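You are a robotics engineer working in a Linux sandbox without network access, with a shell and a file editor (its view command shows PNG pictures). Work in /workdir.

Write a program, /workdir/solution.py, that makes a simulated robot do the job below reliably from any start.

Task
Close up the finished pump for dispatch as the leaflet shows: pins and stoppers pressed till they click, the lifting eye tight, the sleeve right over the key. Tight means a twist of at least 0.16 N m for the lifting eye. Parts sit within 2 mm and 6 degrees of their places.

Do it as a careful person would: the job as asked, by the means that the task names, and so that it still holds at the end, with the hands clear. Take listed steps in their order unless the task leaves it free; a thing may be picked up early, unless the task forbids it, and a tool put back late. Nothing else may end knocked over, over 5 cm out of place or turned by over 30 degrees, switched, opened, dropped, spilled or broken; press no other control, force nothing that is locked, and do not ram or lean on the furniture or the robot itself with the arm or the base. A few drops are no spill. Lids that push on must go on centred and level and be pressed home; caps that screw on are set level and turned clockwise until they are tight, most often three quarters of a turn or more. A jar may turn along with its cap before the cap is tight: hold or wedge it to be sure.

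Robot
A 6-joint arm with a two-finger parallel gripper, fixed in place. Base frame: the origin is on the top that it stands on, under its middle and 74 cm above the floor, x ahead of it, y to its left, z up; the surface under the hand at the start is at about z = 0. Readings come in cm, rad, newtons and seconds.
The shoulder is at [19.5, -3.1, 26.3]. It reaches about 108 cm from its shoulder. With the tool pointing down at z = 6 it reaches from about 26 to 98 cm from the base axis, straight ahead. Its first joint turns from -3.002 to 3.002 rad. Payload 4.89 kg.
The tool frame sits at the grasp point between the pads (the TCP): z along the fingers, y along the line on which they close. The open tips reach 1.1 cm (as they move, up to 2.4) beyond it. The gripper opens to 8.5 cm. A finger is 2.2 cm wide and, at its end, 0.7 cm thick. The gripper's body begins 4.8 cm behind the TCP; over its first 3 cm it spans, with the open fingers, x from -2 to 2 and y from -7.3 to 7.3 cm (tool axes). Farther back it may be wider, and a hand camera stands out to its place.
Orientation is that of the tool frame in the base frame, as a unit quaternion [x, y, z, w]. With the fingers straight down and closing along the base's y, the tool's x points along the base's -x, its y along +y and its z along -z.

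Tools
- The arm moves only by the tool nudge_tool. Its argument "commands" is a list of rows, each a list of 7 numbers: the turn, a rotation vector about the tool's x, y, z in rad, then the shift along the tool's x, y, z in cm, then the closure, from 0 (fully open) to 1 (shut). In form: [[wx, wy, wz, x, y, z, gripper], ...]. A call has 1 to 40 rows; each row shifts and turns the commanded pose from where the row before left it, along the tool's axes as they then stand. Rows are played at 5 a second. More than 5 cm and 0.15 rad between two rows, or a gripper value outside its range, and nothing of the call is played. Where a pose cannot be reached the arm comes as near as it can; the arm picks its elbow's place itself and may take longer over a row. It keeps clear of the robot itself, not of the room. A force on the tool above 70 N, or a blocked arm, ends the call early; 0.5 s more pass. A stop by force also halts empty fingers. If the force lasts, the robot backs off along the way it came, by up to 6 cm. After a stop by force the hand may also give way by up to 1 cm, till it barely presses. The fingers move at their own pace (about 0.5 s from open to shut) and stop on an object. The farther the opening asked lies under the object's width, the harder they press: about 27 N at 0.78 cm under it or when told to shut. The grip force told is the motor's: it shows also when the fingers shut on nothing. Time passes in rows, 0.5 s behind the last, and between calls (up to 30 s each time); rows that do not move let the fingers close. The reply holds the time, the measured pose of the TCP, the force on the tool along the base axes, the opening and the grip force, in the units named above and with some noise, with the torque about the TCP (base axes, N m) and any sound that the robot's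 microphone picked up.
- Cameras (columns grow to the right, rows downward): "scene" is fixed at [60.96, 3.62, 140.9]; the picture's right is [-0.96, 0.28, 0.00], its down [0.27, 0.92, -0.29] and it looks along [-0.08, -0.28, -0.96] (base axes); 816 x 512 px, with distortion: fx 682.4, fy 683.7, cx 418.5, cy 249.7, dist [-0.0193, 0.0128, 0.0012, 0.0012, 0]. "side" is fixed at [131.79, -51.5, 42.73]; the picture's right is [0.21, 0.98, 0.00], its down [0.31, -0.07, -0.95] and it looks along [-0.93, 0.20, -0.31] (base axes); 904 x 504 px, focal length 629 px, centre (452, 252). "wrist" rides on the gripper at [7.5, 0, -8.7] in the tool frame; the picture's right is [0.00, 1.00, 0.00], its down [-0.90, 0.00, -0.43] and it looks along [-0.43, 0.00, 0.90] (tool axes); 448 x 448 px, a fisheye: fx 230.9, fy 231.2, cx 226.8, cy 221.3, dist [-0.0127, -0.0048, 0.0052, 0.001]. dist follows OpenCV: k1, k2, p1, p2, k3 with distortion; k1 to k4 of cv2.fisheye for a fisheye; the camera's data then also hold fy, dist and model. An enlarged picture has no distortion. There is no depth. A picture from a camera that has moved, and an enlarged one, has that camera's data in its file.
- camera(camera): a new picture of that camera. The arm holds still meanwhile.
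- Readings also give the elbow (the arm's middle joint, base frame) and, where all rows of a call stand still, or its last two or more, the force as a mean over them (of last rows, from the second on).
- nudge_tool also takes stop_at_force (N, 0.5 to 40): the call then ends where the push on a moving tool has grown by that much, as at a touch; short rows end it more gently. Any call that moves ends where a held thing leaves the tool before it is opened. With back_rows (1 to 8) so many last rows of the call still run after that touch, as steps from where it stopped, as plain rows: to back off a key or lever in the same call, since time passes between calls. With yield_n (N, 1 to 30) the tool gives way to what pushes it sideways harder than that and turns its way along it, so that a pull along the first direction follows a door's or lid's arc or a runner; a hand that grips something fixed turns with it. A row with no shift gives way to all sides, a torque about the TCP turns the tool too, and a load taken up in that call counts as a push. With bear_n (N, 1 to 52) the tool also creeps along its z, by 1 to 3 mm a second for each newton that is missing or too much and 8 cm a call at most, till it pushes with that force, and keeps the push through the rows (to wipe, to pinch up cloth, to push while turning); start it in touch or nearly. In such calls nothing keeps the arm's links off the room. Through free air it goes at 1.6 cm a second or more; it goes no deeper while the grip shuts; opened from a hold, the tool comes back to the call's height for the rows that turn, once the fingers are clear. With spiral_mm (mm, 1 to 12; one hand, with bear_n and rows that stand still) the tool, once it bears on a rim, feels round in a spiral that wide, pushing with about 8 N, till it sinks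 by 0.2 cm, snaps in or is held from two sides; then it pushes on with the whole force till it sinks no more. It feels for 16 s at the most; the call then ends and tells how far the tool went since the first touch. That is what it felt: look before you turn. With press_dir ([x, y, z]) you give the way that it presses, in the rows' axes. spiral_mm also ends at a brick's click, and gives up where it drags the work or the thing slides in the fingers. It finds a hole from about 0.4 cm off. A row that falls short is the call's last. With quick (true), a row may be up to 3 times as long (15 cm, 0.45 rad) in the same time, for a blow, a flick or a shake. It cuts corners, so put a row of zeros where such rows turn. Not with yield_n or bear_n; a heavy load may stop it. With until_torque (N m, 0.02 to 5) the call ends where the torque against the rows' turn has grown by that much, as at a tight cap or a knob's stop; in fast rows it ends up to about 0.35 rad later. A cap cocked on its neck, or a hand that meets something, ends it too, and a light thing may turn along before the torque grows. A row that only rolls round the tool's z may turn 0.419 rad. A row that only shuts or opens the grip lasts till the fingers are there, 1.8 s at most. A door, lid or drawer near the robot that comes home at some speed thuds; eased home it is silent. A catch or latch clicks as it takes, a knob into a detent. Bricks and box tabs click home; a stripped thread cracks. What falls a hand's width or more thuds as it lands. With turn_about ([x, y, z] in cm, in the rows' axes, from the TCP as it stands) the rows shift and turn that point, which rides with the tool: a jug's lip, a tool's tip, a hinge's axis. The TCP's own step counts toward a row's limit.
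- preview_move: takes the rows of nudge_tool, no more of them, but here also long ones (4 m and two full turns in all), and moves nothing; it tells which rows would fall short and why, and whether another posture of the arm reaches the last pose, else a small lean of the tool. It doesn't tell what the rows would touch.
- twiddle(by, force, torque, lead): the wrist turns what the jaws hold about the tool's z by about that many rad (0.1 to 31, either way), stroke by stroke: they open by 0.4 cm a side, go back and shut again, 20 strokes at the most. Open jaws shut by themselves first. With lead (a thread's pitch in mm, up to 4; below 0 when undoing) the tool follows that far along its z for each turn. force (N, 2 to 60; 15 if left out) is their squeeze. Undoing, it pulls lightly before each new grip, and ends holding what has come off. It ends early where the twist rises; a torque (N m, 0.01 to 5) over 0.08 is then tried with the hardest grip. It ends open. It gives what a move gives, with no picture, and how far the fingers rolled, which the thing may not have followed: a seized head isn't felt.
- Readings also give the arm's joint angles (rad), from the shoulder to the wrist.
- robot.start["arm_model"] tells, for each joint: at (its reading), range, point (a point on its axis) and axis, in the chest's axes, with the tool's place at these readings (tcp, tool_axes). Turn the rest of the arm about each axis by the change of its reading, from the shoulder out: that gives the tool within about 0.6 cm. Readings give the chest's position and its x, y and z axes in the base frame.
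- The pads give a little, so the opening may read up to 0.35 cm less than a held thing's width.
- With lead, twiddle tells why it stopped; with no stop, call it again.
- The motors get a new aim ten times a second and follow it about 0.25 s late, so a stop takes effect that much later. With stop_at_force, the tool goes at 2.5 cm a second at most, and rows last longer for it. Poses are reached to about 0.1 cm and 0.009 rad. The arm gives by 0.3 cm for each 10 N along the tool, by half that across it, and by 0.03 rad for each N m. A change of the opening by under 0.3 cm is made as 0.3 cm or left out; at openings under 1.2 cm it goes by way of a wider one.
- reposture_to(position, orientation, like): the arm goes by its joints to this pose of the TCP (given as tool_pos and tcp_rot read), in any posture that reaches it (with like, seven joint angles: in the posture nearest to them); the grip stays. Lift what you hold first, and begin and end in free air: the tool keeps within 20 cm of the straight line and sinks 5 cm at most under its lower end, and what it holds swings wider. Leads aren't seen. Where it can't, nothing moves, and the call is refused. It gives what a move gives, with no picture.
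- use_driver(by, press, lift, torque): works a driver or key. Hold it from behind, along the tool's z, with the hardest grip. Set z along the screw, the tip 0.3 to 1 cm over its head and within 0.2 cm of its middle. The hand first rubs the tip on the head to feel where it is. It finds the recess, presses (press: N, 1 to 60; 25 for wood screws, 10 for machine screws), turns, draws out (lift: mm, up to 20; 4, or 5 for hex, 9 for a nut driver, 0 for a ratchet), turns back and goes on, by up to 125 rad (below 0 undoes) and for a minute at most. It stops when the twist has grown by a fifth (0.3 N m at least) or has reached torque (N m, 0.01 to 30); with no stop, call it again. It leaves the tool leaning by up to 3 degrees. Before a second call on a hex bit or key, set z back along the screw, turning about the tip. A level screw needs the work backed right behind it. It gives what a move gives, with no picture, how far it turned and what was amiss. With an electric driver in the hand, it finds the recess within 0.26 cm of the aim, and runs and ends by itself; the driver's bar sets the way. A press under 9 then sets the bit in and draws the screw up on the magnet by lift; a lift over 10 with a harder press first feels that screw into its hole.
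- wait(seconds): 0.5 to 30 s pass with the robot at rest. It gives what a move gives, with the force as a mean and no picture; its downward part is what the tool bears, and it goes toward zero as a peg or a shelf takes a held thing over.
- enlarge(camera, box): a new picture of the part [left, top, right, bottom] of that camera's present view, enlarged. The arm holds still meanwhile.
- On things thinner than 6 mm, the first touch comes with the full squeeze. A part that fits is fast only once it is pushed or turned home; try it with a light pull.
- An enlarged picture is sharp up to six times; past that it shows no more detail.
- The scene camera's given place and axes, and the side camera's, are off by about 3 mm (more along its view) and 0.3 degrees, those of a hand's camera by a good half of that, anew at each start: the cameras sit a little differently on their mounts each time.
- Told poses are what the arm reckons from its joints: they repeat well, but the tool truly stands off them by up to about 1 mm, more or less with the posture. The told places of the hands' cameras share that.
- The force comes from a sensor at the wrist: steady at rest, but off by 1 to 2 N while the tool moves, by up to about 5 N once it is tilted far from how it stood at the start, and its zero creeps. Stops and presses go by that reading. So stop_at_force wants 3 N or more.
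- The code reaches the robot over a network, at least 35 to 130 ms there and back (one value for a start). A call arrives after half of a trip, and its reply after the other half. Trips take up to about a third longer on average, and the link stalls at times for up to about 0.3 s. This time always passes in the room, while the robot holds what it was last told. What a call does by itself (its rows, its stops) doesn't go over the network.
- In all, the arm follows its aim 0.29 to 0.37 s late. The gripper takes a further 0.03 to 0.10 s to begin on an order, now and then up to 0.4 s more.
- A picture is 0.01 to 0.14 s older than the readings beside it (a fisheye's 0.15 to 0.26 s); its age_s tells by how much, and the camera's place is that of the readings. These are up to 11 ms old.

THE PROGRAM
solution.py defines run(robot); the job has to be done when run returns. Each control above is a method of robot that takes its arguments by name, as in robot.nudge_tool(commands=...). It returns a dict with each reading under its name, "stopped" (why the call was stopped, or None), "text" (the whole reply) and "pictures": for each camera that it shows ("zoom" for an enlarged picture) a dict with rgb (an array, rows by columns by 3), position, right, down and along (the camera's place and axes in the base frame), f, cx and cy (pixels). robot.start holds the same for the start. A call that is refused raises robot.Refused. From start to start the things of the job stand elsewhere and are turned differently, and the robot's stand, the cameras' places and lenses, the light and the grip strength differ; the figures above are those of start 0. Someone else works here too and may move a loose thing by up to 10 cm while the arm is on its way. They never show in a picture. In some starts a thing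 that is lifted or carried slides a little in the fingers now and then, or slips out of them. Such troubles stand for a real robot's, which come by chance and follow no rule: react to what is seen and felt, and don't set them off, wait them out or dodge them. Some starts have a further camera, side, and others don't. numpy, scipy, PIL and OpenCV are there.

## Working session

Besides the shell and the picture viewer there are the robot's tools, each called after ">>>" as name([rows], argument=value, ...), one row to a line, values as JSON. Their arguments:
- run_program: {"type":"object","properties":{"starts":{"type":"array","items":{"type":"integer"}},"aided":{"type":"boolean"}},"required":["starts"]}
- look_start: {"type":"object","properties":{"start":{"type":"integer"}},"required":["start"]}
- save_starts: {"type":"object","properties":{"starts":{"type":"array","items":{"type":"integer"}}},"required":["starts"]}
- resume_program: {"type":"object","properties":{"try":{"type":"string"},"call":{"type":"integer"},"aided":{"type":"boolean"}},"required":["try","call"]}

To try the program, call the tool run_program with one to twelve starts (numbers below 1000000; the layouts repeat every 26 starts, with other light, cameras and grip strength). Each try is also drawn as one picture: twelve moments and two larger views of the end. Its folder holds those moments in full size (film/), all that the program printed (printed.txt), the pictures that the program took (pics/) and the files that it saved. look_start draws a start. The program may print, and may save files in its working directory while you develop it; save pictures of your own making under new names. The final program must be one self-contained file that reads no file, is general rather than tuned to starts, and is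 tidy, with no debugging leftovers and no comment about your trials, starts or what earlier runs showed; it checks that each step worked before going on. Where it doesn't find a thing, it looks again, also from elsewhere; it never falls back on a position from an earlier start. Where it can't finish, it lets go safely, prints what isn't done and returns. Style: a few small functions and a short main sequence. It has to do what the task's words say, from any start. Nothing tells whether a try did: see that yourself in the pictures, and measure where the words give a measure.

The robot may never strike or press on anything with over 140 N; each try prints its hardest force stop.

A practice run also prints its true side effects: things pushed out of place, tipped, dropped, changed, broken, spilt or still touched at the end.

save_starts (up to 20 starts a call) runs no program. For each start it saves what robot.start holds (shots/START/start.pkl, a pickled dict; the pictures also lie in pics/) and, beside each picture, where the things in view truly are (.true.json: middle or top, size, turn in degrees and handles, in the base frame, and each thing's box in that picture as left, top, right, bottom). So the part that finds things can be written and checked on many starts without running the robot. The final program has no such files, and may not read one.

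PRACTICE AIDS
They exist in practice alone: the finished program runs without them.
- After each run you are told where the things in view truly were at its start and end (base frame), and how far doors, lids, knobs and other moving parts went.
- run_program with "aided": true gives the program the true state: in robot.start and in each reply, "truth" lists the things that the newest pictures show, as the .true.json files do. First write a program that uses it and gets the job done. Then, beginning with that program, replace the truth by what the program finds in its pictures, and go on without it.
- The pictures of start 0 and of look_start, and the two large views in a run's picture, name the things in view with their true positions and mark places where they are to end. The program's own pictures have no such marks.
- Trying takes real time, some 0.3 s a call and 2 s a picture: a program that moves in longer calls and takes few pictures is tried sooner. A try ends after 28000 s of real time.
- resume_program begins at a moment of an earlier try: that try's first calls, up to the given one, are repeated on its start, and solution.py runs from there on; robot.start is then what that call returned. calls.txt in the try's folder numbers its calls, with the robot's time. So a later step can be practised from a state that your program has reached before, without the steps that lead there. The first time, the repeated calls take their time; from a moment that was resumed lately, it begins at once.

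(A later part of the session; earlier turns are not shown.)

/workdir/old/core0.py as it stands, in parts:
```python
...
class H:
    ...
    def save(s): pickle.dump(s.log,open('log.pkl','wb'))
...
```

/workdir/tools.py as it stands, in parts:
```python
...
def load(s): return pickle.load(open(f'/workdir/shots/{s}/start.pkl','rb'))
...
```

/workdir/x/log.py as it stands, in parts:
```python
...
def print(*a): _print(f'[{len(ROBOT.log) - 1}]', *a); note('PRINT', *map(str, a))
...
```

```bash
cd /workdir && python3 - <<'E'
import json,glob,os
fs=sorted(glob.glob('runs/039_start160/pics/*_zoom.json'))
calls=[l.split() for l in open('runs/039_start160/calls.txt')]
enl=[c for c in calls if c[3]=='enlarge']
print(len(fs),len(enl))
for f,c in zip(fs,enl):
    if 220<=int(c[0])<=440:
        j=json.load(open(f)); print(os.path.basename(f),c[0],c[1],j['position'],j['along'],j['f'])
E
```

```text
197 197
260_zoom.json 222 501.0 [29.6, -32.59, 29.56] [0.2114, -0.3738, -0.9031] 970.9
262_zoom.json 224 506.4 [39.83, -42.76, 29.68] [-0.3735, 0.2209, -0.901] 981.8
265_zoom.json 226 514.7 [66.9, -26.3, 110.31] [-0.1588, -0.1139, -0.9807] 2825.6
266_zoom.json 227 515.3 [66.9, -26.3, 110.31] [-0.1588, -0.1139, -0.9807] 2687.9
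267_zoom.json 228 516.2 [66.9, -26.3, 110.31] [-0.1588, -0.1139, -0.9807] 3693.4
268_zoom.json 229 516.7 [66.9, -26.3, 110.31] [-0.1588, -0.1139, -0.9807] 3708.7
269_zoom.json 230 517.1 [66.9, -26.3, 110.31] [-0.1588, -0.1139, -0.9807] 3697.9
270_zoom.json 231 517.4 [66.9, -26.3, 110.31] [-0.1588, -0.1139, -0.9807] 3694.3
271_zoom.json 232 517.6 [66.9, -26.3, 110.31] [-0.1588, -0.1139, -0.9807] 3708.7
272_zoom.json 233 518.0 [66.9, -26.3, 110.31] [-0.1588, -0.1139, -0.9807] 3701.5
273_zoom.json 234 518.5 [66.9, -26.3, 110.31] [-0.1588, -0.1139, -0.9807] 3697.9
275_zoom.json 236 523.2 [30.09, -10.1, 29.54] [0.0451, 0.0027, -0.999] 449.9
277_zoom.json 238 527.3 [25.03, -7.0, 19.33] [0.0379, -0.0185, -0.9991] 852.9
279_zoom.json 240 532.7 [38.83, -7.35, 13.28] [-0.7519, 0.0014, -0.6593] 843.7
283_zoom.json 243 562.2 [25.06, -18.66, 16.15] [0.4269, -0.4836, -0.7643] 1335.8
296_zoom.json 255 587.7 [54.02, -59.19, 27.41] [0.3721, 0.2158, -0.9028] 448.6
298_zoom.json 257 593.2 [53.97, -59.32, 17.63] [0.3722, 0.2162, -0.9026] 846.4
300_zoom.json 259 599.4 [67.08, -51.87, 17.58] [-0.3781, -0.2092, -0.9018] 846.4
303_zoom.json 262 608.5 [73.19, -48.46, 13.09] [-0.7204, -0.4027, -0.5647] 1335.8
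311_zoom.json 269 623.4 [33.52, -44.92, 29.59] [-0.0069, 0.5668, -0.8238] 695.7
324_zoom.json 282 647.1 [33.26, -31.43, 29.53] [0.0005, -0.4337, -0.901] 974.5
326_zoom.json 284 652.5 [29.56, -45.43, 29.59] [0.2163, 0.3701, -0.9034] 975.8
330_zoom.json 287 672.2 [25.56, -18.42, 16.04] [0.1859, -0.6237, -0.7592] 1342.7
342_zoom.json 299 697.4 [49.82, -58.81, 27.32] [0.3691, -0.2174, -0.9036] 448.4
345_zoom.json 301 702.5 [49.35, -58.28, 17.71] [0.3693, -0.2178, -0.9034] 849.2
347_zoom.json 303 707.9 [63.39, -62.01, 17.69] [-0.4352, -0.0048, -0.9003] 847.3
350_zoom.json 306 717.5 [69.68, -54.6, 11.15] [-0.7865, -0.4292, -0.4441] 1331.3
357_zoom.json 313 734.1 [51.2, -46.41, 30.23] [-0.3861, 0.2277, -0.8939] 708.3
372_zoom.json 327 760.2 [41.04, -40.52, 29.65] [0.3747, -0.2139, -0.9021] 979.4
374_zoom.json 329 765.6 [55.1, -44.29, 29.58] [-0.4329, 0.0009, -0.9015] 977.0
377_zoom.json 332 778.7 [27.48, -11.14, 20.0] [-0.16, 0.2899, -0.9436] 1338.2
385_zoom.json 339 789.2 [39.61, -41.93, 29.49] [0.2177, -0.3654, -0.905] 969.8
387_zoom.json 341 794.6 [49.98, -52.08, 29.65] [-0.3671, 0.2222, -0.9033] 979.4
389_zoom.json 343 803.1 [66.9, -26.3, 110.31] [-0.1588, -0.1139, -0.9807] 2825.6
390_zoom.json 344 803.7 [66.9, -26.3, 110.31] [-0.1588, -0.1139, -0.9807] 2686.0
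391_zoom.json 345 804.5 [66.9, -26.3, 110.31] [-0.1588, -0.1139, -0.9807] 3693.4
392_zoom.json 346 805.1 [66.9, -26.3, 110.31] [-0.1588, -0.1139, -0.9807] 3712.2
393_zoom.json 347 805.5 [66.9, -26.3, 110.31] [-0.1588, -0.1139, -0.9807] 3694.3
394_zoom.json 348 805.8 [66.9, -26.3, 110.31] [-0.1588, -0.1139, -0.9807] 3697.9
395_zoom.json 349 806.1 [66.9, -26.3, 110.31] [-0.1588, -0.1139, -0.9807] 3697.9
397_zoom.json 351 810.9 [30.89, -10.91, 29.22] [0.0445, 0.0104, -0.999] 440.1
399_zoom.json 353 814.8 [25.04, -7.02, 19.29] [0.0375, -0.0168, -0.9991] 850.1
402_zoom.json 355 820.8 [38.77, -7.33, 13.4] [-0.7468, 0.008, -0.6651] 848.3
405_zoom.json 358 839.5 [26.03, -7.25, 17.58] [-0.0332, 0.0746, -0.9967] 1347.3
408_zoom.json 361 845.2 [39.55, -41.78, 29.65] [0.2186, -0.3712, -0.9024] 980.7
410_zoom.json 363 850.7 [49.99, -51.98, 29.68] [-0.3695, 0.2124, -0.9046] 980.7
412_zoom.json 365 859.1 [66.9, -26.3, 110.31] [-0.1588, -0.1139, -0.9807] 2827.6
413_zoom.json 366 859.7 [66.9, -26.3, 110.31] [-0.1588, -0.1139, -0.9807] 2686.0
414_zoom.json 367 860.6 [66.9, -26.3, 110.31] [-0.1588, -0.1139, -0.9807] 3693.4
415_zoom.json 368 861.1 [66.9, -26.3, 110.31] [-0.1588, -0.1139, -0.9807] 3708.7
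416_zoom.json 369 861.5 [66.9, -26.3, 110.31] [-0.1588, -0.1139, -0.9807] 3697.9
417_zoom.json 370 861.8 [66.9, -26.3, 110.31] [-0.1588, -0.1139, -0.9807] 3690.7
418_zoom.json 371 862.1 [66.9, -26.3, 110.31] [-0.1588, -0.1139, -0.9807] 3697.9
421_zoom.json 373 866.8 [30.25, -8.2, 29.5] [0.0479, 0.001, -0.9988] 446.0
423_zoom.json 375 871.3 [25.04, -6.99, 19.3] [0.0367, -0.0196, -0.9991] 852.9
425_zoom.json 377 876.7 [38.7, -7.31, 13.36] [-0.7451, 0.0047, -0.6669] 842.8
428_zoom.json 380 894.3 [24.79, -7.95, 17.53] [-0.0342, 0.0728, -0.9968] 1347.3
435_zoom.json 387 904.3 [39.85, -41.78, 29.66] [0.2162, -0.3716, -0.9029] 978.2
437_zoom.json 389 909.8 [50.03, -51.98, 29.61] [-0.3737, 0.2152, -0.9022] 977.0
440_zoom.json 391 918.1 [66.9, -26.3, 110.31] [-0.1588, -0.1139, -0.9807] 2827.6
441_zoom.json 392 918.7 [66.9, -26.3, 110.31] [-0.1588, -0.1139, -0.9807] 2686.0
442_zoom.json 393 919.5 [66.9, -26.3, 110.31] [-0.1588, -0.1139, -0.9807] 3693.4
443_zoom.json 394 920.0 [66.9, -26.3, 110.31] [-0.1588, -0.1139, -0.9807] 3712.2
444_zoom.json 395 920.4 [66.9, -26.3, 110.31] [-0.1588, -0.1139, -0.9807] 3694.3
445_zoom.json 396 920.6 [66.9, -26.3, 110.31] [-0.1588, -0.1139, -0.9807] 3694.3
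446_zoom.json 397 920.9 [66.9, -26.3, 110.31] [-0.1588, -0.1139, -0.9807] 3697.9
448_zoom.json 399 925.6 [29.66, -10.02, 29.65] [0.0465, -0.0004, -0.9989] 449.1
450_zoom.json 401 929.3 [25.07, -7.1, 19.23] [0.04, -0.0211, -0.999] 848.3
452_zoom.json 403 935.3 [38.7, -7.16, 13.34] [-0.7482, -0.0084, -0.6633] 841.9
455_zoom.json 406 952.0 [26.93, -11.59, 16.85] [-0.1649, 0.2909, -0.9424] 1345.0
458_zoom.json 409 956.4 [33.83, -26.74, 26.72] [0.009, 0.0112, -0.9999] 559.5
460_zoom.json 411 961.8 [39.8, -54.65, 29.56] [0.2145, 0.3743, -0.9021] 968.6
463_zoom.json 413 968.5 [66.9, -26.3, 110.31] [-0.1588, -0.1139, -0.9807] 2827.6
464_zoom.json 414 969.1 [66.9, -26.3, 110.31] [-0.1588, -0.1139, -0.9807] 2686.0
465_zoom.json 415 969.9 [66.9, -26.3, 110.31] [-0.1588, -0.1139, -0.9807] 3693.4
466_zoom.json 416 970.4 [66.9, -26.3, 110.31] [-0.1588, -0.1139, -0.9807] 3708.7
467_zoom.json 417 970.8 [66.9, -26.3, 110.31] [-0.1588, -0.1139, -0.9807] 3697.9
468_zoom.json 418 971.0 [66.9, -26.3, 110.31] [-0.1588, -0.1139, -0.9807] 3697.9
469_zoom.json 419 971.3 [66.9, -26.3, 110.31] [-0.1588, -0.1139, -0.9807] 3697.9
471_zoom.json 421 976.1 [29.71, -10.1, 29.68] [0.0476, -0.0065, -0.9988] 449.6
473_zoom.json 423 980.2 [25.0, -7.14, 19.25] [0.039, -0.0242, -0.9989] 846.4
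475_zoom.json 425 986.2 [38.81, -7.14, 13.36] [-0.7495, -0.0063, -0.662] 848.3
478_zoom.json 428 997.9 [35.29, 5.37, 6.32] [-0.6135, -0.716, -0.3333] 1356.6
485_zoom.json 435 1008.5 [47.35, -41.76, 29.5] [-0.2174, -0.3745, -0.9013] 974.5
487_zoom.json 437 1014.7 [39.83, -54.73, 29.56] [0.2138, 0.3684, -0.9048] 970.9
490_zoom.json 439 1021.5 [66.9, -26.3, 110.31] [-0.1588, -0.1139, -0.9807] 2827.6
491_zoom.json 440 1022.1 [66.9, -26.3, 110.31] [-0.1588, -0.1139, -0.9807] 2686.0
```

```bash
cd /workdir && sed -n 840,1165p solution.py
```

```text
        middle = (lens['cx'], lens['cy']) + lens['f'] * unit(way[:2]) * math.acos(unit(way)[2])
        shot, told = self.enlarge('wrist', middle, lens['f'] * min(0.8, math.atan(reach / norm(way))))
        return Picture(shot, told @ self.mount_error, [fingers(self.pose, self.opening)])


# ---------------------------------------------------------------- how the parts lie and are handled

@dataclass(eq=False)
class Hold:
    """A way to take a part: the point between the pads and the lines along which they may close."""
    height: float                 # of that point, on the part's z
    axes: list
    width: float
    bite: float                   # how far the pads reach down past that point
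    soft: bool = False
    risk: float = 0.0             # a cost for taking it so
    firm: bool = True             # false if it only serves to bring the part within better reach
    under: bool = False           # true if the fingers come from the part's underside
    aside: float = 0.0            # how far off the pads' middle the part lies, to spare a neighbour
    nudge: float = 0.0            # how far the fingers shift the part along their line, out of a corner
    rise: float = 3.0             # how far the hand rises as it draws back; 0 under an overhang

    @property
    def wide(self):
        return self.width + (0.5 if self.soft else 0.9)

    @property
    def shut(self):
        return 0.7 * self.width if self.soft else 0.9 * self.width - 0.8

    @property
    def gripped(self):
        """The opening while the part is held."""
        return self.shut if self.soft else self.width


@dataclass
class Kind:
    cue: callable                 # what gives it away in a picture
    sure: float                   # the least match that counts as a sighting
    rests: list                   # turns in which it can lie on the bench, the handiest first
    fold: int = 1                 # how often it looks the same in a turn about its z
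    holds: list = ()
    perches: list = ()            # (holder, place) where it may stand ready
    entry: float = 0.0            # how deep it goes into its seat
    caught: float = 0.0           # within this distance from home it has passed the seat's rim
    astray: tuple = (0, 0)        # how far sideways and outward it may stand and still be brought home
    rim: float = 0.0              # how high the seat's surroundings stand
    short: tuple = (0, 0)         # how far from home it may be let go: least, most
    push: float = 0.0             # the force with which the fingers set it in
    leans: list = ()              # turns in which it may be let go, to tip over into a handier rest
    tip: float = 180              # degrees by which it can be tipped before its looks repeat


ROUND = 24
UPRIGHT, LYING, UPTURNED = 0 * Y, PI / 2 * Y, PI * Y
ALL_ROUND = list(spins(ROUND)[:, :3, 1])


def slanted(axes, degrees):
    """These axes, raised and lowered toward the part's z."""
    angle = math.radians(degrees)
    return [math.cos(angle) * axis + side * math.sin(angle) * Z for axis in axes for side in (-1, 1)]


def seal_kind(width, perch):
    holds = [Hold(0.25, ALL_ROUND, width, bite, soft=True, risk=risk) for bite, risk in ((0.55, 0), (0.15, 8))]
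    return Kind(DARK, 0.7, [UPRIGHT], ROUND, holds, [('rest', (perch, 0, 1.4))],
                entry=0.5, caught=0.5, astray=(2, 0.6), rim=0.5, short=(0.5, 1.15), tip=90)


def cover_kind(spigot, lean):
    holds = [Hold(1.4, ALL_ROUND, 2, 0.65), Hold(-0.4, [Y, -Y], spigot, 0.3, firm=False, under=True)]
    return Kind(RED, 0.65, [UPRIGHT, math.radians(lean) * Y, UPTURNED], 2, holds,
                entry=0.8, caught=0.3, push=8, leans=[PI / 3 * Y])


KINDS = {                         # in the order of the search: the eye could pass for a seal, a pin for the key
    'rack': Kind(blue_islet, 0.62, [UPRIGHT], tip=0),
    'rest': Kind(blue_islet, 0.45, [UPRIGHT], tip=0),
    'large cover': cover_kind(3.4, 139.4),
    'small cover': cover_kind(2, 128.3),
    'sleeve': Kind(ORANGE, 0.55, [LYING, UPRIGHT], 8,
                   [Hold(3.15, ALL_ROUND[::3], 5, 1), Hold(3.15, [Z, -Z], 6.3, 0.5, firm=False)],
                   entry=5.9, caught=0.5, push=8),
    'stopper': Kind(YELLOW, 0.55, [UPRIGHT, LYING, UPTURNED], ROUND, [Hold(0.8, ALL_ROUND, 1.96, 0.55)],
                    entry=0.8, caught=0.62, astray=(0.3, 0.72), short=(0, 0.45), push=10, leans=[2 * PI / 3 * Y]),
    'eye': Kind(shiny, 0.42, [math.radians(102) * Y], 2,
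                [Hold(3.3, [X, -X], 0.88, 1), Hold(2.2, [Y, -Y], 3.8, 0.66),
                 Hold(2.2, slanted([Y, -Y], 25), 3.8, 0.66, firm=False),
                 Hold(-1.4, [Y, -Y], 0.92, 0.9, risk=3, firm=False),
                 Hold(1.4, [Z, -Z, *slanted([Y, -Y], 70)], 5.3, 0.85, risk=6, firm=False)],
                [('rack', (5.7, 0, 2.2))], entry=1.3, caught=1.1, astray=(0.3, 1.4), short=(0.8, 1), push=7),
    'large seal': seal_kind(4.8, -5.2),
    'small seal': seal_kind(3.4, 1.2),
    'pin': Kind(PALE, 0.5, [LYING, UPTURNED], ROUND,
                [Hold(0.65, ALL_ROUND, 1.4, 0.5), Hold(0.9, ALL_ROUND, 1.4, 0.5, risk=1),
                 Hold(0.6, slanted(ALL_ROUND, 22), 1.6, 0.5, risk=1, firm=False),
                 Hold(-0.2, [Z, -Z, *slanted(ALL_ROUND, 70)], 2.85, 0.5, firm=False)],
                [('rack', (*hole, 2.1)) for hole in RACK_HOLES],
                entry=1.6, caught=0.95, astray=(0.3, 1.05), short=(0, 0.85), push=10, leans=[2 * PI / 3 * Y]),
    'key': Kind(DARK, 0.55, [UPRIGHT, PI / 2 * X], 2,
                [Hold(0.65, [Y, -Y], 1, 0.32), Hold(0.65, [X, -X], 4, 0.32),
                 Hold(0.65, [Y, -Y], 1, 0.5, risk=3, firm=False, aside=-1.4)],
                [('rest', (6.2, 0, 1.4))], entry=0.45, caught=0.2, rim=0.3, short=(0, 0.15), push=10,
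                leans=[PI / 6 * X], tip=90),
}


def resting(name, turn):
    """The pose of a part that lies on the bench, turned so, with its middle over the origin."""
    shape, turned = SHAPES[name], pose(turn=turn)
    middle = apply(turned, shape.centre[None])[0]
    return pose((-middle[0], -middle[1], -apply(turned, shape.corners)[:, 2].min())) @ turned


def ways_to_lie(name, turns):
    return [resting(name, turn) @ spin for turn in turns for spin in spins(KINDS[name].fold if turn.any() else 1)]


def attitudes(name, tip):
    """Poses about a thing's middle, tipped by this angle, in ways that are some 15 degrees apart."""
    return [swing @ pose(turn=tip * Y) @ spin @ pose(-SHAPES[name].centre)
            for swing in spins(max(1, round(ROUND * math.sin(tip))))
            for spin in spins(ROUND)[:ROUND // KINDS[name].fold]]


def settled(part):
    """The part as it comes to lie when it is let go on the bench, tipping as little as it can."""
    lies = spins(72)[:, None] @ np.array(ways_to_lie(part.name, KINDS[part.name].rests))
    lies = lies.reshape(-1, 4, 4)
    return part.at(pose(part.centre * (1, 1, 0)) @ lies[norm((lies - part.pose)[:, :3, :3], axis=(1, 2)).argmin()])


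@dataclass(eq=False)
class Seat:
    """Where a part belongs, in the pump's frame, and in how many turns about z it fits there."""
    name: str
    pose: np.ndarray
    fold: int


SEATS = [
    Seat('large seal', pose((LARGE_PORT, 0, TOP - 0.5)), ROUND),
    Seat('small seal', pose((SMALL_PORT, 0, TOP - 0.5)), ROUND),
    Seat('large cover', pose((LARGE_PORT, 0, TOP)), 2),
    Seat('small cover', pose((SMALL_PORT, 0, TOP)), 2),
    *(Seat('pin', pose((*hole, TOP + 0.5)), ROUND) for hole in PIN_HOLES),
    *(Seat('stopper', pose((*hole, TOP - 0.1)), ROUND) for hole in STOPPER_HOLES),
    Seat('eye', pose((BOSS, 0, TOP)), ROUND),
    Seat('key', pose((KEYWAY, 0, 7.3)), 2),
    Seat('sleeve', pose((-9.95, 0, 6.2), -PI / 2 * Y), 8),
]


# ---------------------------------------------------------------- choosing grasps

TILTS = np.radians([0, 15, -15, 30, -30, 38, -38, 45, -45, 53, -53, 60, -60])
LEVEL = 0.22                      # how far from level the fingers may close
LOOKOUT = 2.0                     # how far before its seat a part is looked at


@dataclass
class Plan:
    """How to take a part, and the pose to bring it to."""
    hold: Hold
    grip: np.ndarray              # the tool in the part's frame
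    goal: np.ndarray
    cost: float
    seated: bool                  # false if the part is only laid down for a better grasp


def grasps(part, holds):
    """Every (hold, tool pose) that closes level on the part, with the pads just deep enough."""
    off_centre = [(replace(hold, aside=aside, risk=hold.risk + 2), 0.0)
                  for hold in holds for aside in (-0.7, 0.7) if not hold.soft]
    for hold, tilt in [*itertools.product(holds, TILTS), *off_centre]:
        ground = part.pose @ pose(turn=UPTURNED) if hold.under else pose()
        lie = inv(ground) @ part.pose
        point = apply(lie, hold.height * Z[None])[0]
        sin, cos = math.sin(abs(tilt)), math.cos(tilt)
        behind = hold.bite * sin / cos
        before = min(hold.bite * cos / max(sin, 1e-6), 2.2 / cos - behind)
        slopes = abs(np.array(hold.axes) @ part.pose[2, :3])
        for axis in np.array(hold.axes)[slopes < min(LEVEL, slopes.min() + 0.05)]:
            across = unit(lie[:3, :3] @ axis * (1, 1, 0))
            ahead = math.copysign(1, tilt) * np.cross(across, Z)
            z = sin * ahead - cos * Z
            tip = point + (1.1 * sin - hold.bite) * Z + (1.1 * cos + (behind - before) / 2 + hold.aside) * ahead
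            yield hold, ground @ frame(np.cross(across, z), z, tip - tip_reach(hold.width) * z + hold.nudge * across)


def is_on_pump(part):
    return part.centre[2] > 5


def hover(tools, hold, share=1.0):
    """Tool poses drawn back and up from a part, without bringing a finger nearer to it."""
    back = share * (hold.rise * tools[..., 2, :3] * (1, 0, 1) - 4 * Z)
    result = tools.copy()
    result[..., :3, 3] = apply(tools, back[..., None, :])[..., 0, :]
    return result


def way_out(tools, hold, part):
    """The tool poses at which the part has come clear of where it lay."""
    if part.name == 'sleeve' and is_on_pump(part):
        return pose(part.pose[:3, 2] * (KINDS[part.name].entry + LOOKOUT)) @ tools
    return raised(tools, 3.5) if hold.rise else hover(tools, hold)


def pad_corners(tool, width):
    return apply(tool, np.array([(x, 0, tip_reach(width)) for x in (-1.1, 1.1)]))


def shortfall(name, hold, grip):
    """How far from home the part stands when the pads come down to its seat's rim."""
    kind = KINDS[name]
    return max(kind.short[0], kind.rim + 0.1 - pad_corners(grip, hold.gripped)[:, 2].min())


def sight_cost(tools, place, things):
    """A cost for each tool pose whose camera can't see the place."""
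    eyes = (tools @ HAND_CAMERA)[:, None, :3, 3]
    rays = place + unit(eyes - place) * np.arange(3, 20, 0.8)[:, None]
    return 3.0 * (distances(things, rays, 1).min(1) < 0.9)


def visit_cost(tools, hold, place, things, more=()):
    """The cost of coming to each tool pose with the fingers open, and of leaving it."""
    hand = hand_balls(hold.wide)
    cost = crowding(tools, hand, things) + 0.8 * np.arccos(-tools[:, 2, 2].clip(-1, 1)) ** 2
    for station in (hover(tools, hold), hover(tools, hold, 0.3), raised(tools, hold.rise), *more):
        open_ = np.isfinite(cost)
        cost[open_] += 0.2 * crowding(station[open_], hand, things)
    return cost + sight_cost(hover(tools, hold), place, things)


def scoop_cost(tools, hold, things):
    """A cost for each tool pose in which the closing fingers might catch another part as well."""
    jaws = np.array([(x, y, tip_reach(hold.width) - back) for x in (-1, 0, 1) for back in (0, 0.7)
                     for y in np.linspace(-0.5, 0.5, 7) * hold.wide])
    parts = [thing for thing in things if thing.name in KINDS and KINDS[thing.name].holds]
    return 8 * np.exp(-distances(parts, apply(tools, jaws), 3).min(1).clip(0) / 0.25)


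def ranked_grasps(part, holds, things, shunned=()):
    """The grasps that can be taken as (cost, hold, grip), the cheapest first."""
    ranked = []
    for hold, group in itertools.groupby(grasps(part, holds), lambda grasp: grasp[0]):
        tools = np.array([tool for _, tool in group])
        costs = visit_cost(tools, hold, part.centre, things, [way_out(tools, hold, part)])
        costs += hold.risk + scoop_cost(tools, hold, things)
        hand = hand_balls(hold.wide)
        costs[(distances([part], apply(tools, hand[:, :3] - hold.nudge * Y), 5) < hand[:, 3] - 0.05).any(1)] = np.inf
        if hold.soft:
            costs += 3 * crowding(raised(tools, 0.1), hand_balls(hold.shut), things)
        for bad, turn in itertools.product(shunned, spins(2)):
            costs += 6 * np.exp(-norm(tools - bad @ turn, axis=(1, 2)) / 0.7)
        ranked += [(cost, hold, inv(part.pose) @ tool) for cost, tool in zip(costs, tools) if cost < np.inf]
    return sorted(ranked, key=lambda grasp: grasp[0])


def best_way_in(name, hold, grip, goals, things):
    """Of the part's alike poses in its seat, the cheapest for this grip: (cost, pose)."""
    kind, short = KINDS[name], shortfall(name, hold, grip)
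    if short > kind.short[1] + 1e-6:
        return np.inf, None
    ends, midway, before = (goals @ pose(out * Z) @ grip
                            for out in (short, kind.entry / 2 + 1, kind.entry + LOOKOUT))
    costs = visit_cost(ends, hold, goals[0, :3, 3], things, [midway, before]) + 0.5 * short
    return costs.min(), goals[costs.argmin()]


def direct_plan(part, goals, things, shunned=()):
    """The cheapest way to carry the part straight into its seat, if there is one."""
    best, holds = None, [hold for hold in KINDS[part.name].holds if hold.firm]
    for cost, hold, grip in ranked_grasps(part, holds, things, shunned)[:40]:
        if best and cost >= best.cost - 0.3:
            break
        more, goal = best_way_in(part.name, hold, grip, goals, things)
        if cost + more < (best.cost if best else np.inf):
            best = Plan(hold, grip, goal, cost + more, True)
    return best


def ways_down(lies, hold, grip, spots, things):
    """Ways to lay a held part on the bench in one of these lies, as (cost, pose), the cheapest first."""
    lies = [lie for lie in lies if abs((lie @ grip)[2, 1]) < LEVEL and (lie @ grip)[2, 2] < -0.45]
    ways = []
    for spot, lie in itertools.product(spots, lies):
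        drop = max(0, 0.1 - pad_corners(lie @ grip, hold.gripped)[:, 2].min())
        if drop < 0.7:
            goals = pose(spot) @ spins(12) @ lie
            ways += zip(visit_cost(raised(goals @ grip, drop), hold, spot + Z, things) + 2 * drop, goals)
    return sorted((way for way in ways if way[0] < np.inf), key=lambda way: way[0])


def detour_plan(part, goals, things, spots, shunned=()):
    """A way to lay the part down so that it can go to its seat from there, or at least lies better."""
    kind, makeshift = KINDS[part.name], None
    ranked = ranked_grasps(part, kind.holds, things, shunned)
    if not ranked or ranked[0][0] > 5:
        cramped = [replace(hold, rise=0, nudge=nudge, risk=hold.risk + 2 + abs(nudge))
                   for hold in kind.holds for nudge in (-0.7, 0, 0.7)]
        ranked = sorted(ranked + ranked_grasps(part, cramped, things, shunned), key=lambda grasp: grasp[0])
    for turn in sorted([*kind.rests, *kind.leans], key=lambda turn: norm(turn - kind.rests[0])):
        lies = ways_to_lie(part.name, [turn])
        options = ((cost, hold, grip, ways_down(lies, hold, grip, spots, things)) for cost, hold, grip in ranked)
        for cost, hold, grip, ways in itertools.islice((option for option in options if option[3]), 12):
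            outcomes = [(3 + cost + more, lie, settled(part.at(lie))) for more, lie in ways[:20]]
            plans = [Plan(hold, grip, lie, price + onward.cost, False) for price, lie, laid in outcomes
                     if (onward := direct_plan(laid, goals, things))]
            if plans:
                return min(plans, key=lambda plan: plan.cost)
            if makeshift is None:
                price, lie, _ = max(outcomes, key=lambda outcome: len(ranked_grasps(outcome[2], kind.holds, things)))
                makeshift = Plan(hold, grip, lie, 30 + price, False)
    return makeshift


# ---------------------------------------------------------------- finding things

WANTED = ['rest', 'rack', *(seat.name for seat in SEATS)]
WORK_AREA = 55                    # how far from the pump things are looked for
```

```bash
cd /workdir && sed -n 1535,1933p solution.py
```

```text
    hunt(arm, bench, bench.pump.centre)
    return bench


# ---------------------------------------------------------------- looking at a seat

def pump_shift(bench, picture, place, screens):
    """How the pump appears moved near the place in this picture, through the arm's small errors."""
    slack = [0.07, 0.07, 0.07, 0.002, 0.002, 0.005]
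    return align(bench.assembly(), [picture], pose(place), slack, 0.22, screens)


def contrast(pictures, home, inner, outer):
    """By how much red, green and blue are lighter on the inner line than on the outer, at this seat."""
    return np.mean([p.colour(apply(home.pose, inner)) - p.colour(apply(home.pose, outer)) for p in pictures], 0)


def seal_in_view(home, pictures):
    """The seal in its port or on the port's rim; None if the port's blue ledge lies bare."""
    radius, overhang = home.shape.blocks[0].half_x + 0.1, 0
    rim = apply(home.pose @ spins(48), np.array([(radius, -0.01, 0.5), (radius, 0.01, 0.5)]))
    for picture in pictures:
        edges = nearest_edges(picture, picture.project(rim), 0.5 * picture.pixels_per_cm(home.centre))[0]
        beyond = norm((picture.place_of(edges, rim[0, 0, 2]) - home.centre)[:, :2], axis=1) - radius
        overhang = max(overhang, np.percentile(beyond, 90))
    tint = contrast(pictures, home, circle(radius - 0.4, 0.45), circle(radius + 0.25, 0.45)) @ (-1, 0, 1)
    if overhang > 0.11:
        return best_of([home.at(home.pose @ pose(0.35 * Z))], pictures[0], radius)[1]
    return home if tint < 0.11 else None


def part_in_view(home, pictures, others):
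    """The part in its seat or just above it; None if there is none."""
    kind, grain, fits = KINDS[home.name], home.shape.grain, []
    if home.name == 'key' and contrast(pictures, home, loop(1.4, 0.2, 0.2, 0.6), loop(2.2, 1.1, 1, 0)).mean() > 0:
        return None                                   # the bare keyway has the key's outline, but is light
    for out, picture in itertools.product(np.linspace(0, kind.entry, 1 + math.ceil(kind.entry / 0.6)), pictures):
        guesses = [home.at(home.pose @ pose(out * Z) @ way)
                   for way in spins(48)[:1 if kind.fold == ROUND else 48 // kind.fold]]
        reach, tilt = (0.7, 0.12) if out else (0.2, 0.05)
        part = search(guesses, picture, grid(reach, grain), 0.6 * grain, others)
        fits.append(agreed(part, pictures, part.pose, [0.15, 0.15, 0.3, tilt, tilt, 0.1], 0.35, others))
    score, part = surest(fits)
    return part if score > kind.sure and (inv(home.pose) @ part.pose)[2, 3] > -0.25 else None


def examine(arm, bench, seat):
    """The part that lies in or on the seat, as seen from two sides; None if there is none."""
    home = bench.part_at(seat)
    pictures = two_views(arm, home.centre, home.shape.radius, [*bench.things(), home])
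    for picture in pictures:
        picture.pose = inv(pump_shift(bench, picture, home.centre, [home])) @ picture.pose
    return seal_in_view(home, pictures) if 'seal' in seat.name else part_in_view(home, pictures, bench.assembly())


def misfit(bench, seat, part):
    """How far the part is off its seat: sideways, outward, and in its turn."""
    home = bench.part_at(seat)
    offset = (part.centre - home.centre) @ home.pose[:3, :3]
    turns = np.array([turn_between(home.pose @ spin, part.pose) for spin in spins(seat.fold)])
    return norm(offset[:2]), offset[2], norm(turns * (1, 1, seat.fold < ROUND), axis=1).min()


def is_home(bench, seat, part):
    limits = (0.25, 0.35 if seat.name in ('pin', 'sleeve') else 0.2, 0.11)        # these are felt home
    return part is not None and np.all(np.less(misfit(bench, seat, part), limits))


def is_started(bench, seat, part):
    """Whether the part has found its seat, and only has to be nudged, pressed or screwed home."""
    return part is not None and np.all(np.less(misfit(bench, seat, part), (*KINDS[seat.name].astray, 0.2)))


# ---------------------------------------------------------------- fetching a part

def free_spots(bench, part):
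    """A few places on the bench, within easy reach, with much room round them."""
    places = apply(bench.pump.pose, grid(WORK_AREA, 2)) * (1, 1, 0)
    room = distances(bench.things(but=part), places + 0.3 * Z, 10) - part.shape.radius
    inside = bench.inset(places)
    merit = np.minimum(room, inside) - 0.25 * (abs(norm((places - SHOULDER)[:, :2], axis=1) - 60) - 12).clip(0)
    merit[(room < 1) | (inside < 2)] = -np.inf
    chosen = []
    while merit.max() > -np.inf and len(chosen) < 4:
        chosen.append(places[merit.argmax()])
        merit[norm(places - chosen[-1], axis=1) < 8] = -np.inf
    return chosen


def choose(bench, seat):
    """The part that is easiest to bring to this seat, or that is in its way, and the plan for it."""
    goals = bench.pump.pose @ seat.pose @ spins(seat.fold)
    parts = [part for part in bench.loose if part.name == seat.name]
    parts = list(filter(is_on_pump, parts)) or parts
    options = [(part, direct_plan(part, goals, bench.things(but=part), bench.shunned)) for part in parts]
    if not any(plan and plan.cost < 7 + plan.hold.risk for _, plan in options):
        options += [(part, detour_plan(part, goals, bench.things(but=part), free_spots(bench, part), bench.shunned))
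                    for part in parts]
    options = [(part, plan) for part, plan in options if plan]
    if not options:
        bench.mistakes += [part.centre for part in parts]
        raise Setback(f'no {seat.name} is to be had')
    return min(options, key=lambda option: option[1].cost)


def in_fingers(arm, part, hold, grip):
    """The part in the tool's frame, once the fingers have centred it and perhaps squashed it."""
    held = part.at(inv(arm.pose) @ part.pose)
    held.pose[1, 3] = inv(grip)[1, 3] + hold.nudge
    if hold.soft:
        squash = np.diag([1, (arm.opening + 0.15) / hold.width, 1, 1])
        held.shape = seal_shape(hold.width / 2, at=inv(held.pose) @ squash @ held.pose)
    return held


def approach(arm, bench, part, plan):
    """Hovers over the part and corrects its pose; returns whether it lies as the plan takes it to."""
    arm.grasp = part.pose @ plan.grip
    arm.grip(plan.hold.wide)
    arm.travel(hover(arm.grasp, plan.hold), bench.things())
    picture, others = arm.hand_picture(part.centre, part.shape.radius + 1.2), bench.things(but=part)
    (score, expected), (better, moved) = best_of([part], picture, 0.25, others), refit(part, picture, others)
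    sure = KINDS[part.name].sure
    if better > max(score + 0.1, sure):
        part.pose = moved.pose
        return False
    if score > 0.8 * sure:
        part.pose = expected.pose
    elif len(outline([part], picture, others)) > 0.8 * len(outline([part], picture)):       # nothing hides it
        bench.loose.remove(part)
        bench.mistakes.append(part.centre)
        raise Setback(f'the {part.name} is not where it was')
    return True


def pick_up(arm, bench, part, plan):
    tool, arm.clicked = part.pose @ plan.grip, False
    bench.loose.remove(part)
    arm.settle(hover(tool, plan.hold, 0.25))
    if arm.feel(tool, 5, 0.2) < 0.2:
        arm.grip(plan.hold.shut)
        arm.held, arm.hold = in_fingers(arm, part, plan.hold, plan.grip), plan.hold
        arm.first_opening = arm.opening
    if not arm.is_holding():
        let_go(arm, plan.hold)
        raise Setback(f'the fingers missed the {part.name}')
    if arm.feel(way_out(arm.pose, plan.hold, part), 18, 0.4) > 1:
        let_go(arm, plan.hold)
        raise Setback(f'the {part.name} does not come along')
    check_grip(arm)


def let_go(arm, hold):
    """Opens the fingers and draws back."""
    arm.held = None
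    arm.grip(hold.wide)
    arm.move(hover(arm.pose, hold))


def check_grip(arm):
    if not arm.is_holding():
        raise Setback(f'the {arm.held.name} slipped out of the fingers')


def check_bite(arm):
    """A part that has slid to the pads' edge, so that they have closed in, would spring out under a push."""
    check_grip(arm)
    if arm.opening < arm.first_opening - 0.1 and not arm.hold.soft:
        raise Setback(f'the {arm.held.name} is barely held')


def lay_down(arm, bench, lie):
    part, tool = Thing(arm.held.name, SHAPES[arm.held.name], lie), lie @ inv(arm.held.pose)
    tool = raised(tool, max(0, 0.1 - pad_corners(tool, arm.hold.gripped)[:, 2].min()))
    arm.travel(raised(tool, 3), bench.things())
    check_grip(arm)
    arm.move(raised(tool, 1.5))
    arm.feel(tool, 4)
    let_go(arm, arm.hold)
    locate(arm, bench, part.name, part.centre)


def put_aside(arm, bench):
    """Lays the held part on a free spot, tilted as little as its lie on the bench allows."""
    grip, name = inv(arm.held.pose), arm.held.name
    upright = resting(name, turn_between(pose(), pose(turn=PI * Y) @ arm.held.pose))
    for lies in (ways_to_lie(name, KINDS[name].rests), [upright]):
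        ways = ways_down(lies, arm.hold, grip, free_spots(bench, arm.held), bench.things())
        if ways:
            return lay_down(arm, bench, ways[0][1])
    raise Setback(f'there is no room to put the {name} down')


def fetch(arm, bench, seat):
    """Gets a part for the seat into the hand, by way of a better place if need be; returns its goal."""
    for _ in range(6):
        for part in bench.loose:
            if part.name == seat.name == 'sleeve' and not is_on_pump(part):
                find_mouth(arm, bench, part)
        part, plan = choose(bench, seat)
        if approach(arm, bench, part, plan):
            pick_up(arm, bench, part, plan)
            if plan.seated:
                return plan.goal
            lay_down(arm, bench, plan.goal)
    raise Setback(f'the {seat.name} does not come to lie well')


# ---------------------------------------------------------------- fitting a part

def find_in_hand(arm, picture, screens, trust):
    """The held part in the picture: near where it was, unless having slid fits better by more than trust."""
    part, grain = arm.held.at(arm.pose @ arm.held.pose), arm.held.shape.grain
    pads = arm.pose @ pose((tip_reach(arm.opening) - 0.5) * Z)
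    score, steady = refined(part, picture, pads, [0.2, 0.1, 0.05, 0.02, 0.03, 0.04], 0.35, screens)
    offsets, fits = grid(1, grain) @ pads[:3, [0, 2, 1]].T, []
    for angle in np.linspace(-0.6, 0.6, 9):
        swung = steady.at(pads @ pose(turn=angle * Y) @ inv(pads) @ steady.pose)
        fit, swung = placed(swung, picture, offsets, 0.6 * grain, screens)
        fits.append((fit - 0.4 * abs(angle), swung))
    better, slid = refined(surest(fits)[1], picture, pads, [0.2, 0.03, 0.2, 0.02, 0.1, 0.04], 0.2, screens)
    if max(score, better - 0.15) < 0.3:
        raise Setback(f'the {part.name} does not lie well in the fingers')
    return slid if score < 0.3 or better - 0.8 * norm(turn_between(steady.pose, slid.pose)) > score + trust else steady


def line_up(arm, bench, goal, trust):
    """Looks at the held part before its seat: corrects its pose in the hand and returns the seat's."""
    arm.travel(goal @ pose((KINDS[arm.held.name].entry + LOOKOUT) * Z) @ inv(arm.held.pose), bench.things())
    check_grip(arm)
    part = arm.held.at(arm.pose @ arm.held.pose)
    picture = arm.hand_picture((part.centre + goal[:3, 3]) / 2, part.shape.radius + 3)
    part = find_in_hand(arm, picture, bench.assembly(), trust)
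    arm.held.pose = inv(arm.pose) @ part.pose
    return pump_shift(bench, picture, goal[:3, 3], [part]) @ goal


def try_in(arm, goal):
    """Feels the held part into its seat, as far as the fingers can take it; returns whether it went."""
    kind, grip, inward = KINDS[arm.held.name], inv(arm.held.pose), -goal[:3, 2]
    short = shortfall(arm.held.name, arm.hold, grip)

    def is_in():
        check_grip(arm)
        *aside, out = (inv(goal) @ arm.pose @ arm.held.pose)[:3, 3]
        return norm(aside) < 0.5 and out < max(kind.caught, short + 0.15)

    if short > kind.short[1] + 0.3:
        raise Setback(f'the {arm.held.name} has slid too far in the fingers')
    arm.settle(goal @ pose((kind.entry + 0.6) * Z) @ grip)
    check_bite(arm)
    arm.feel(goal @ pose((short - GIVE * kind.push) * Z) @ grip, max(4, kind.push))
    if kind.push and not is_in():
        check_bite(arm)
        arm.bear(inward, kind.push, 3, spiral_mm=4)
    if is_in() and kind.push and short < 0.1:
        arm.bear(inward, kind.push, 12, yield_n=2)
    if is_in():
        return True
    arm.move(goal @ pose((kind.entry + LOOKOUT) * Z) @ grip)
    return False


def set_in(arm, bench, goal):
    if not any(try_in(arm, line_up(arm, bench, goal, trust)) for trust in (0.17, 0.06, 0.06)):
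        raise Setback(f'the {arm.held.name} does not go in')
    let_go(arm, arm.hold)


def centre_seal(arm, bench, seat):
    """Nudges a seal that has stayed on its port's rim to the middle, from two sides in turn."""
    if not is_started(bench, seat, seal := examine(arm, bench, seat)) or is_home(bench, seat, seal):
        return seal
    home, hold = bench.part_at(seat), KINDS[seat.name].holds[1]
    tools = np.array([tool for _, tool in grasps(home.at(home.pose @ pose(0.5 * Z)), [hold])])
    costs, way = visit_cost(tools, hold, home.centre, bench.things()), unit((seal.centre - home.centre) * (1, 1, 0))
    for _ in range(2):
        tool = tools[np.argmin(costs - 10 * abs(tools[:, :3, 1] @ way))]
        arm.grip(hold.width + 2.6)
        arm.travel(raised(tool, 2), bench.things())
        arm.feel(tool, 4)
        arm.grip(hold.width - 0.15)
        let_go(arm, hold)
        way = tool[:3, 0]
    return examine(arm, bench, seat)


def press(arm, bench, seat):
    """Presses a pin or a stopper with the shut fingertips until it clicks home."""
    part = bench.part_at(seat)
    top = apply(part.pose, part.shape.corners.max(0) * Z[None])[0]
    tools = np.array([raised(tool, 1.1 * abs(tool[2, 0])) for tool in pointing(top, tip_reach(0), [0, 0.25, -0.25])])
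    hand = hand_balls(0)
    costs = crowding(raised(tools, 0.1), hand, bench.things()) + crowding(raised(tools, 3, 4), hand, [])
    tool = tools[np.argmin(costs + 20 * abs(tools[:, 2, 0]) + 0.2 * norm(tools - arm.pose, axis=(1, 2)))]
    arm.grip(0)
    arm.travel(raised(tool, 3), [*bench.things(), part])
    arm.settle(raised(tool, 1.5))
    for force in (26, 38):
        out = arm.feel(raised(tool, -GIVE * force - 0.4), force) - GIVE * force - 0.4
        if out < 0.2 and arm.clicked:
            break
    arm.move(raised(tool, 3))
    if out >= 0.2:
        raise Setback(f'the {seat.name} sticks before it clicks')
    return examine(arm, bench, seat)


def screw_in(arm, bench, seat):
    """Turns the eye, half a turn at a time, until it is tight."""
    eye = examine(arm, bench, seat)
    if not is_started(bench, seat, eye):
        raise Setback('the eye does not stand in its hole')
    home = bench.part_at(seat)
    across = eye.pose[:3, 0] @ home.pose[:3, :2]
    eye.pose = home.pose @ pose(misfit(bench, seat, eye)[1] * Z, math.atan2(across[1], across[0]) * Z)
    tool = next(tool for _, tool in grasps(eye, KINDS['eye'].holds[:1]))
    roll = joints(tool)[0, 5]
    start = (roll + PI / 2) % PI - PI / 2             # the wrist's angle at which the first stroke begins
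    tool = tool @ pose(turn=(start - roll) * Z)
    arm.grip(5.2)
    arm.travel(raised(tool, 4), [*bench.things(), eye])
    for _ in range(24):
        arm.settle(tool)
        arm.grip(0)
        rows = math.ceil((PI / 2 - start) / 0.085)
        arm.send([(0, 0, (PI / 2 - start) / rows, 0, 0, 0)] * rows, bear_n=3, until_torque=0.25)
        arm.aim, tight = arm.pose, 'torque' in (arm.stopped or '')
        tool = raised(tool, arm.pose[2, 3] - tool[2, 3]) @ pose(turn=(-PI / 2 - start) * Z)
        start = -PI / 2
        arm.grip(5.2)
        if tight:
            arm.move(raised(arm.pose, 4))
            return examine(arm, bench, seat)
        arm.move(tool @ pose(turn=PI / 2 * Z))
    raise Setback('the eye does not get tight')


FASTENERS = {'large seal': centre_seal, 'small seal': centre_seal, 'pin': press, 'stopper': press, 'eye': screw_in}


# ---------------------------------------------------------------- the job

def free_hand(arm, bench):
    if arm.is_holding():
        put_aside(arm, bench)
    arm.held = None


def regroup(arm, bench, seat):
    """After a setback: frees the hand and looks for the parts anew; returns the one at the seat, if any."""
    place = first_hit(arm.pose[:3, 3], arm.pose[:3, 3] * (1, 1, 0), bench.things())
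    free_hand(arm, bench)
    bench.loose = [thing for thing in bench.loose if not is_on_pump(thing)]
    part = examine(arm, bench, seat)
    if part is None:
        review(arm, bench, seat.name, place)
    return part


def fill(arm, bench, seat):
    """Fills one seat, trying anew where something goes wrong; returns whether it is filled."""
    fastened = missed = False
    for attempt in range(16):
        try:
            part = regroup(arm, bench, seat) if attempt else None
            if part is None and all(thing.name != seat.name for thing in bench.loose):
                if missed:
                    break
                missed = True                         # it may have been taken for another part
                bench.mistakes += [thing.centre for thing in bench.loose if KINDS[thing.name].holds]
                raise Setback('there is none in sight')
            if not is_home(bench, seat, part) and (fastened or not is_started(bench, seat, part)):
                fastened = False
                bench.loose += [part] if part else []
                set_in(arm, bench, fetch(arm, bench, seat))
            fastened = True
            part = FASTENERS.get(seat.name, examine)(arm, bench, seat)
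            if not is_home(bench, seat, part):
                raise Setback(f'the {seat.name} does not sit right')
            bench.fitted.append(part.at(inv(bench.pump.pose) @ part.pose))
            return True
        except (Setback, arm.robot.Refused) as trouble:
            print(f'{seat.name}: {trouble}')
            bench.shunned.append(arm.grasp)
    return False


def run(robot):
    arm, bench, todo = Arm(robot), None, list(SEATS)
    try:
        bench = take_stock(arm)
        while todo and fill(arm, bench, todo[0]):
            todo.pop(0)
        free_hand(arm, bench)
        stand_by(arm, bearing(bench.pump.centre) + 1, bench.things())
    except (Setback, robot.Refused) as trouble:
        print(trouble)
    print('Not fitted: ' + ', '.join(seat.name for seat in todo) if todo else 'The pump is closed up.')
```

```bash
cd /workdir && python3 - <<'E'
from PIL import Image, ImageDraw
names=['275','277','279','377','397','399','402','405','423','425','428','455','473','475','478']
W=300
im=Image.new('RGB',(W*5,W*3))
for i,n in enumerate(names):
    p=Image.open(f'runs/039_start160/pics/{n}_zoom.png').convert('RGB').resize((W,W))
    ImageDraw.Draw(p).text((4,4),n,fill=(255,0,0))
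    im.paste(p,((i%5)*W,(i//5)*W))
im.save('/tmp/m160.png')
E
```

```text
(no output)
```

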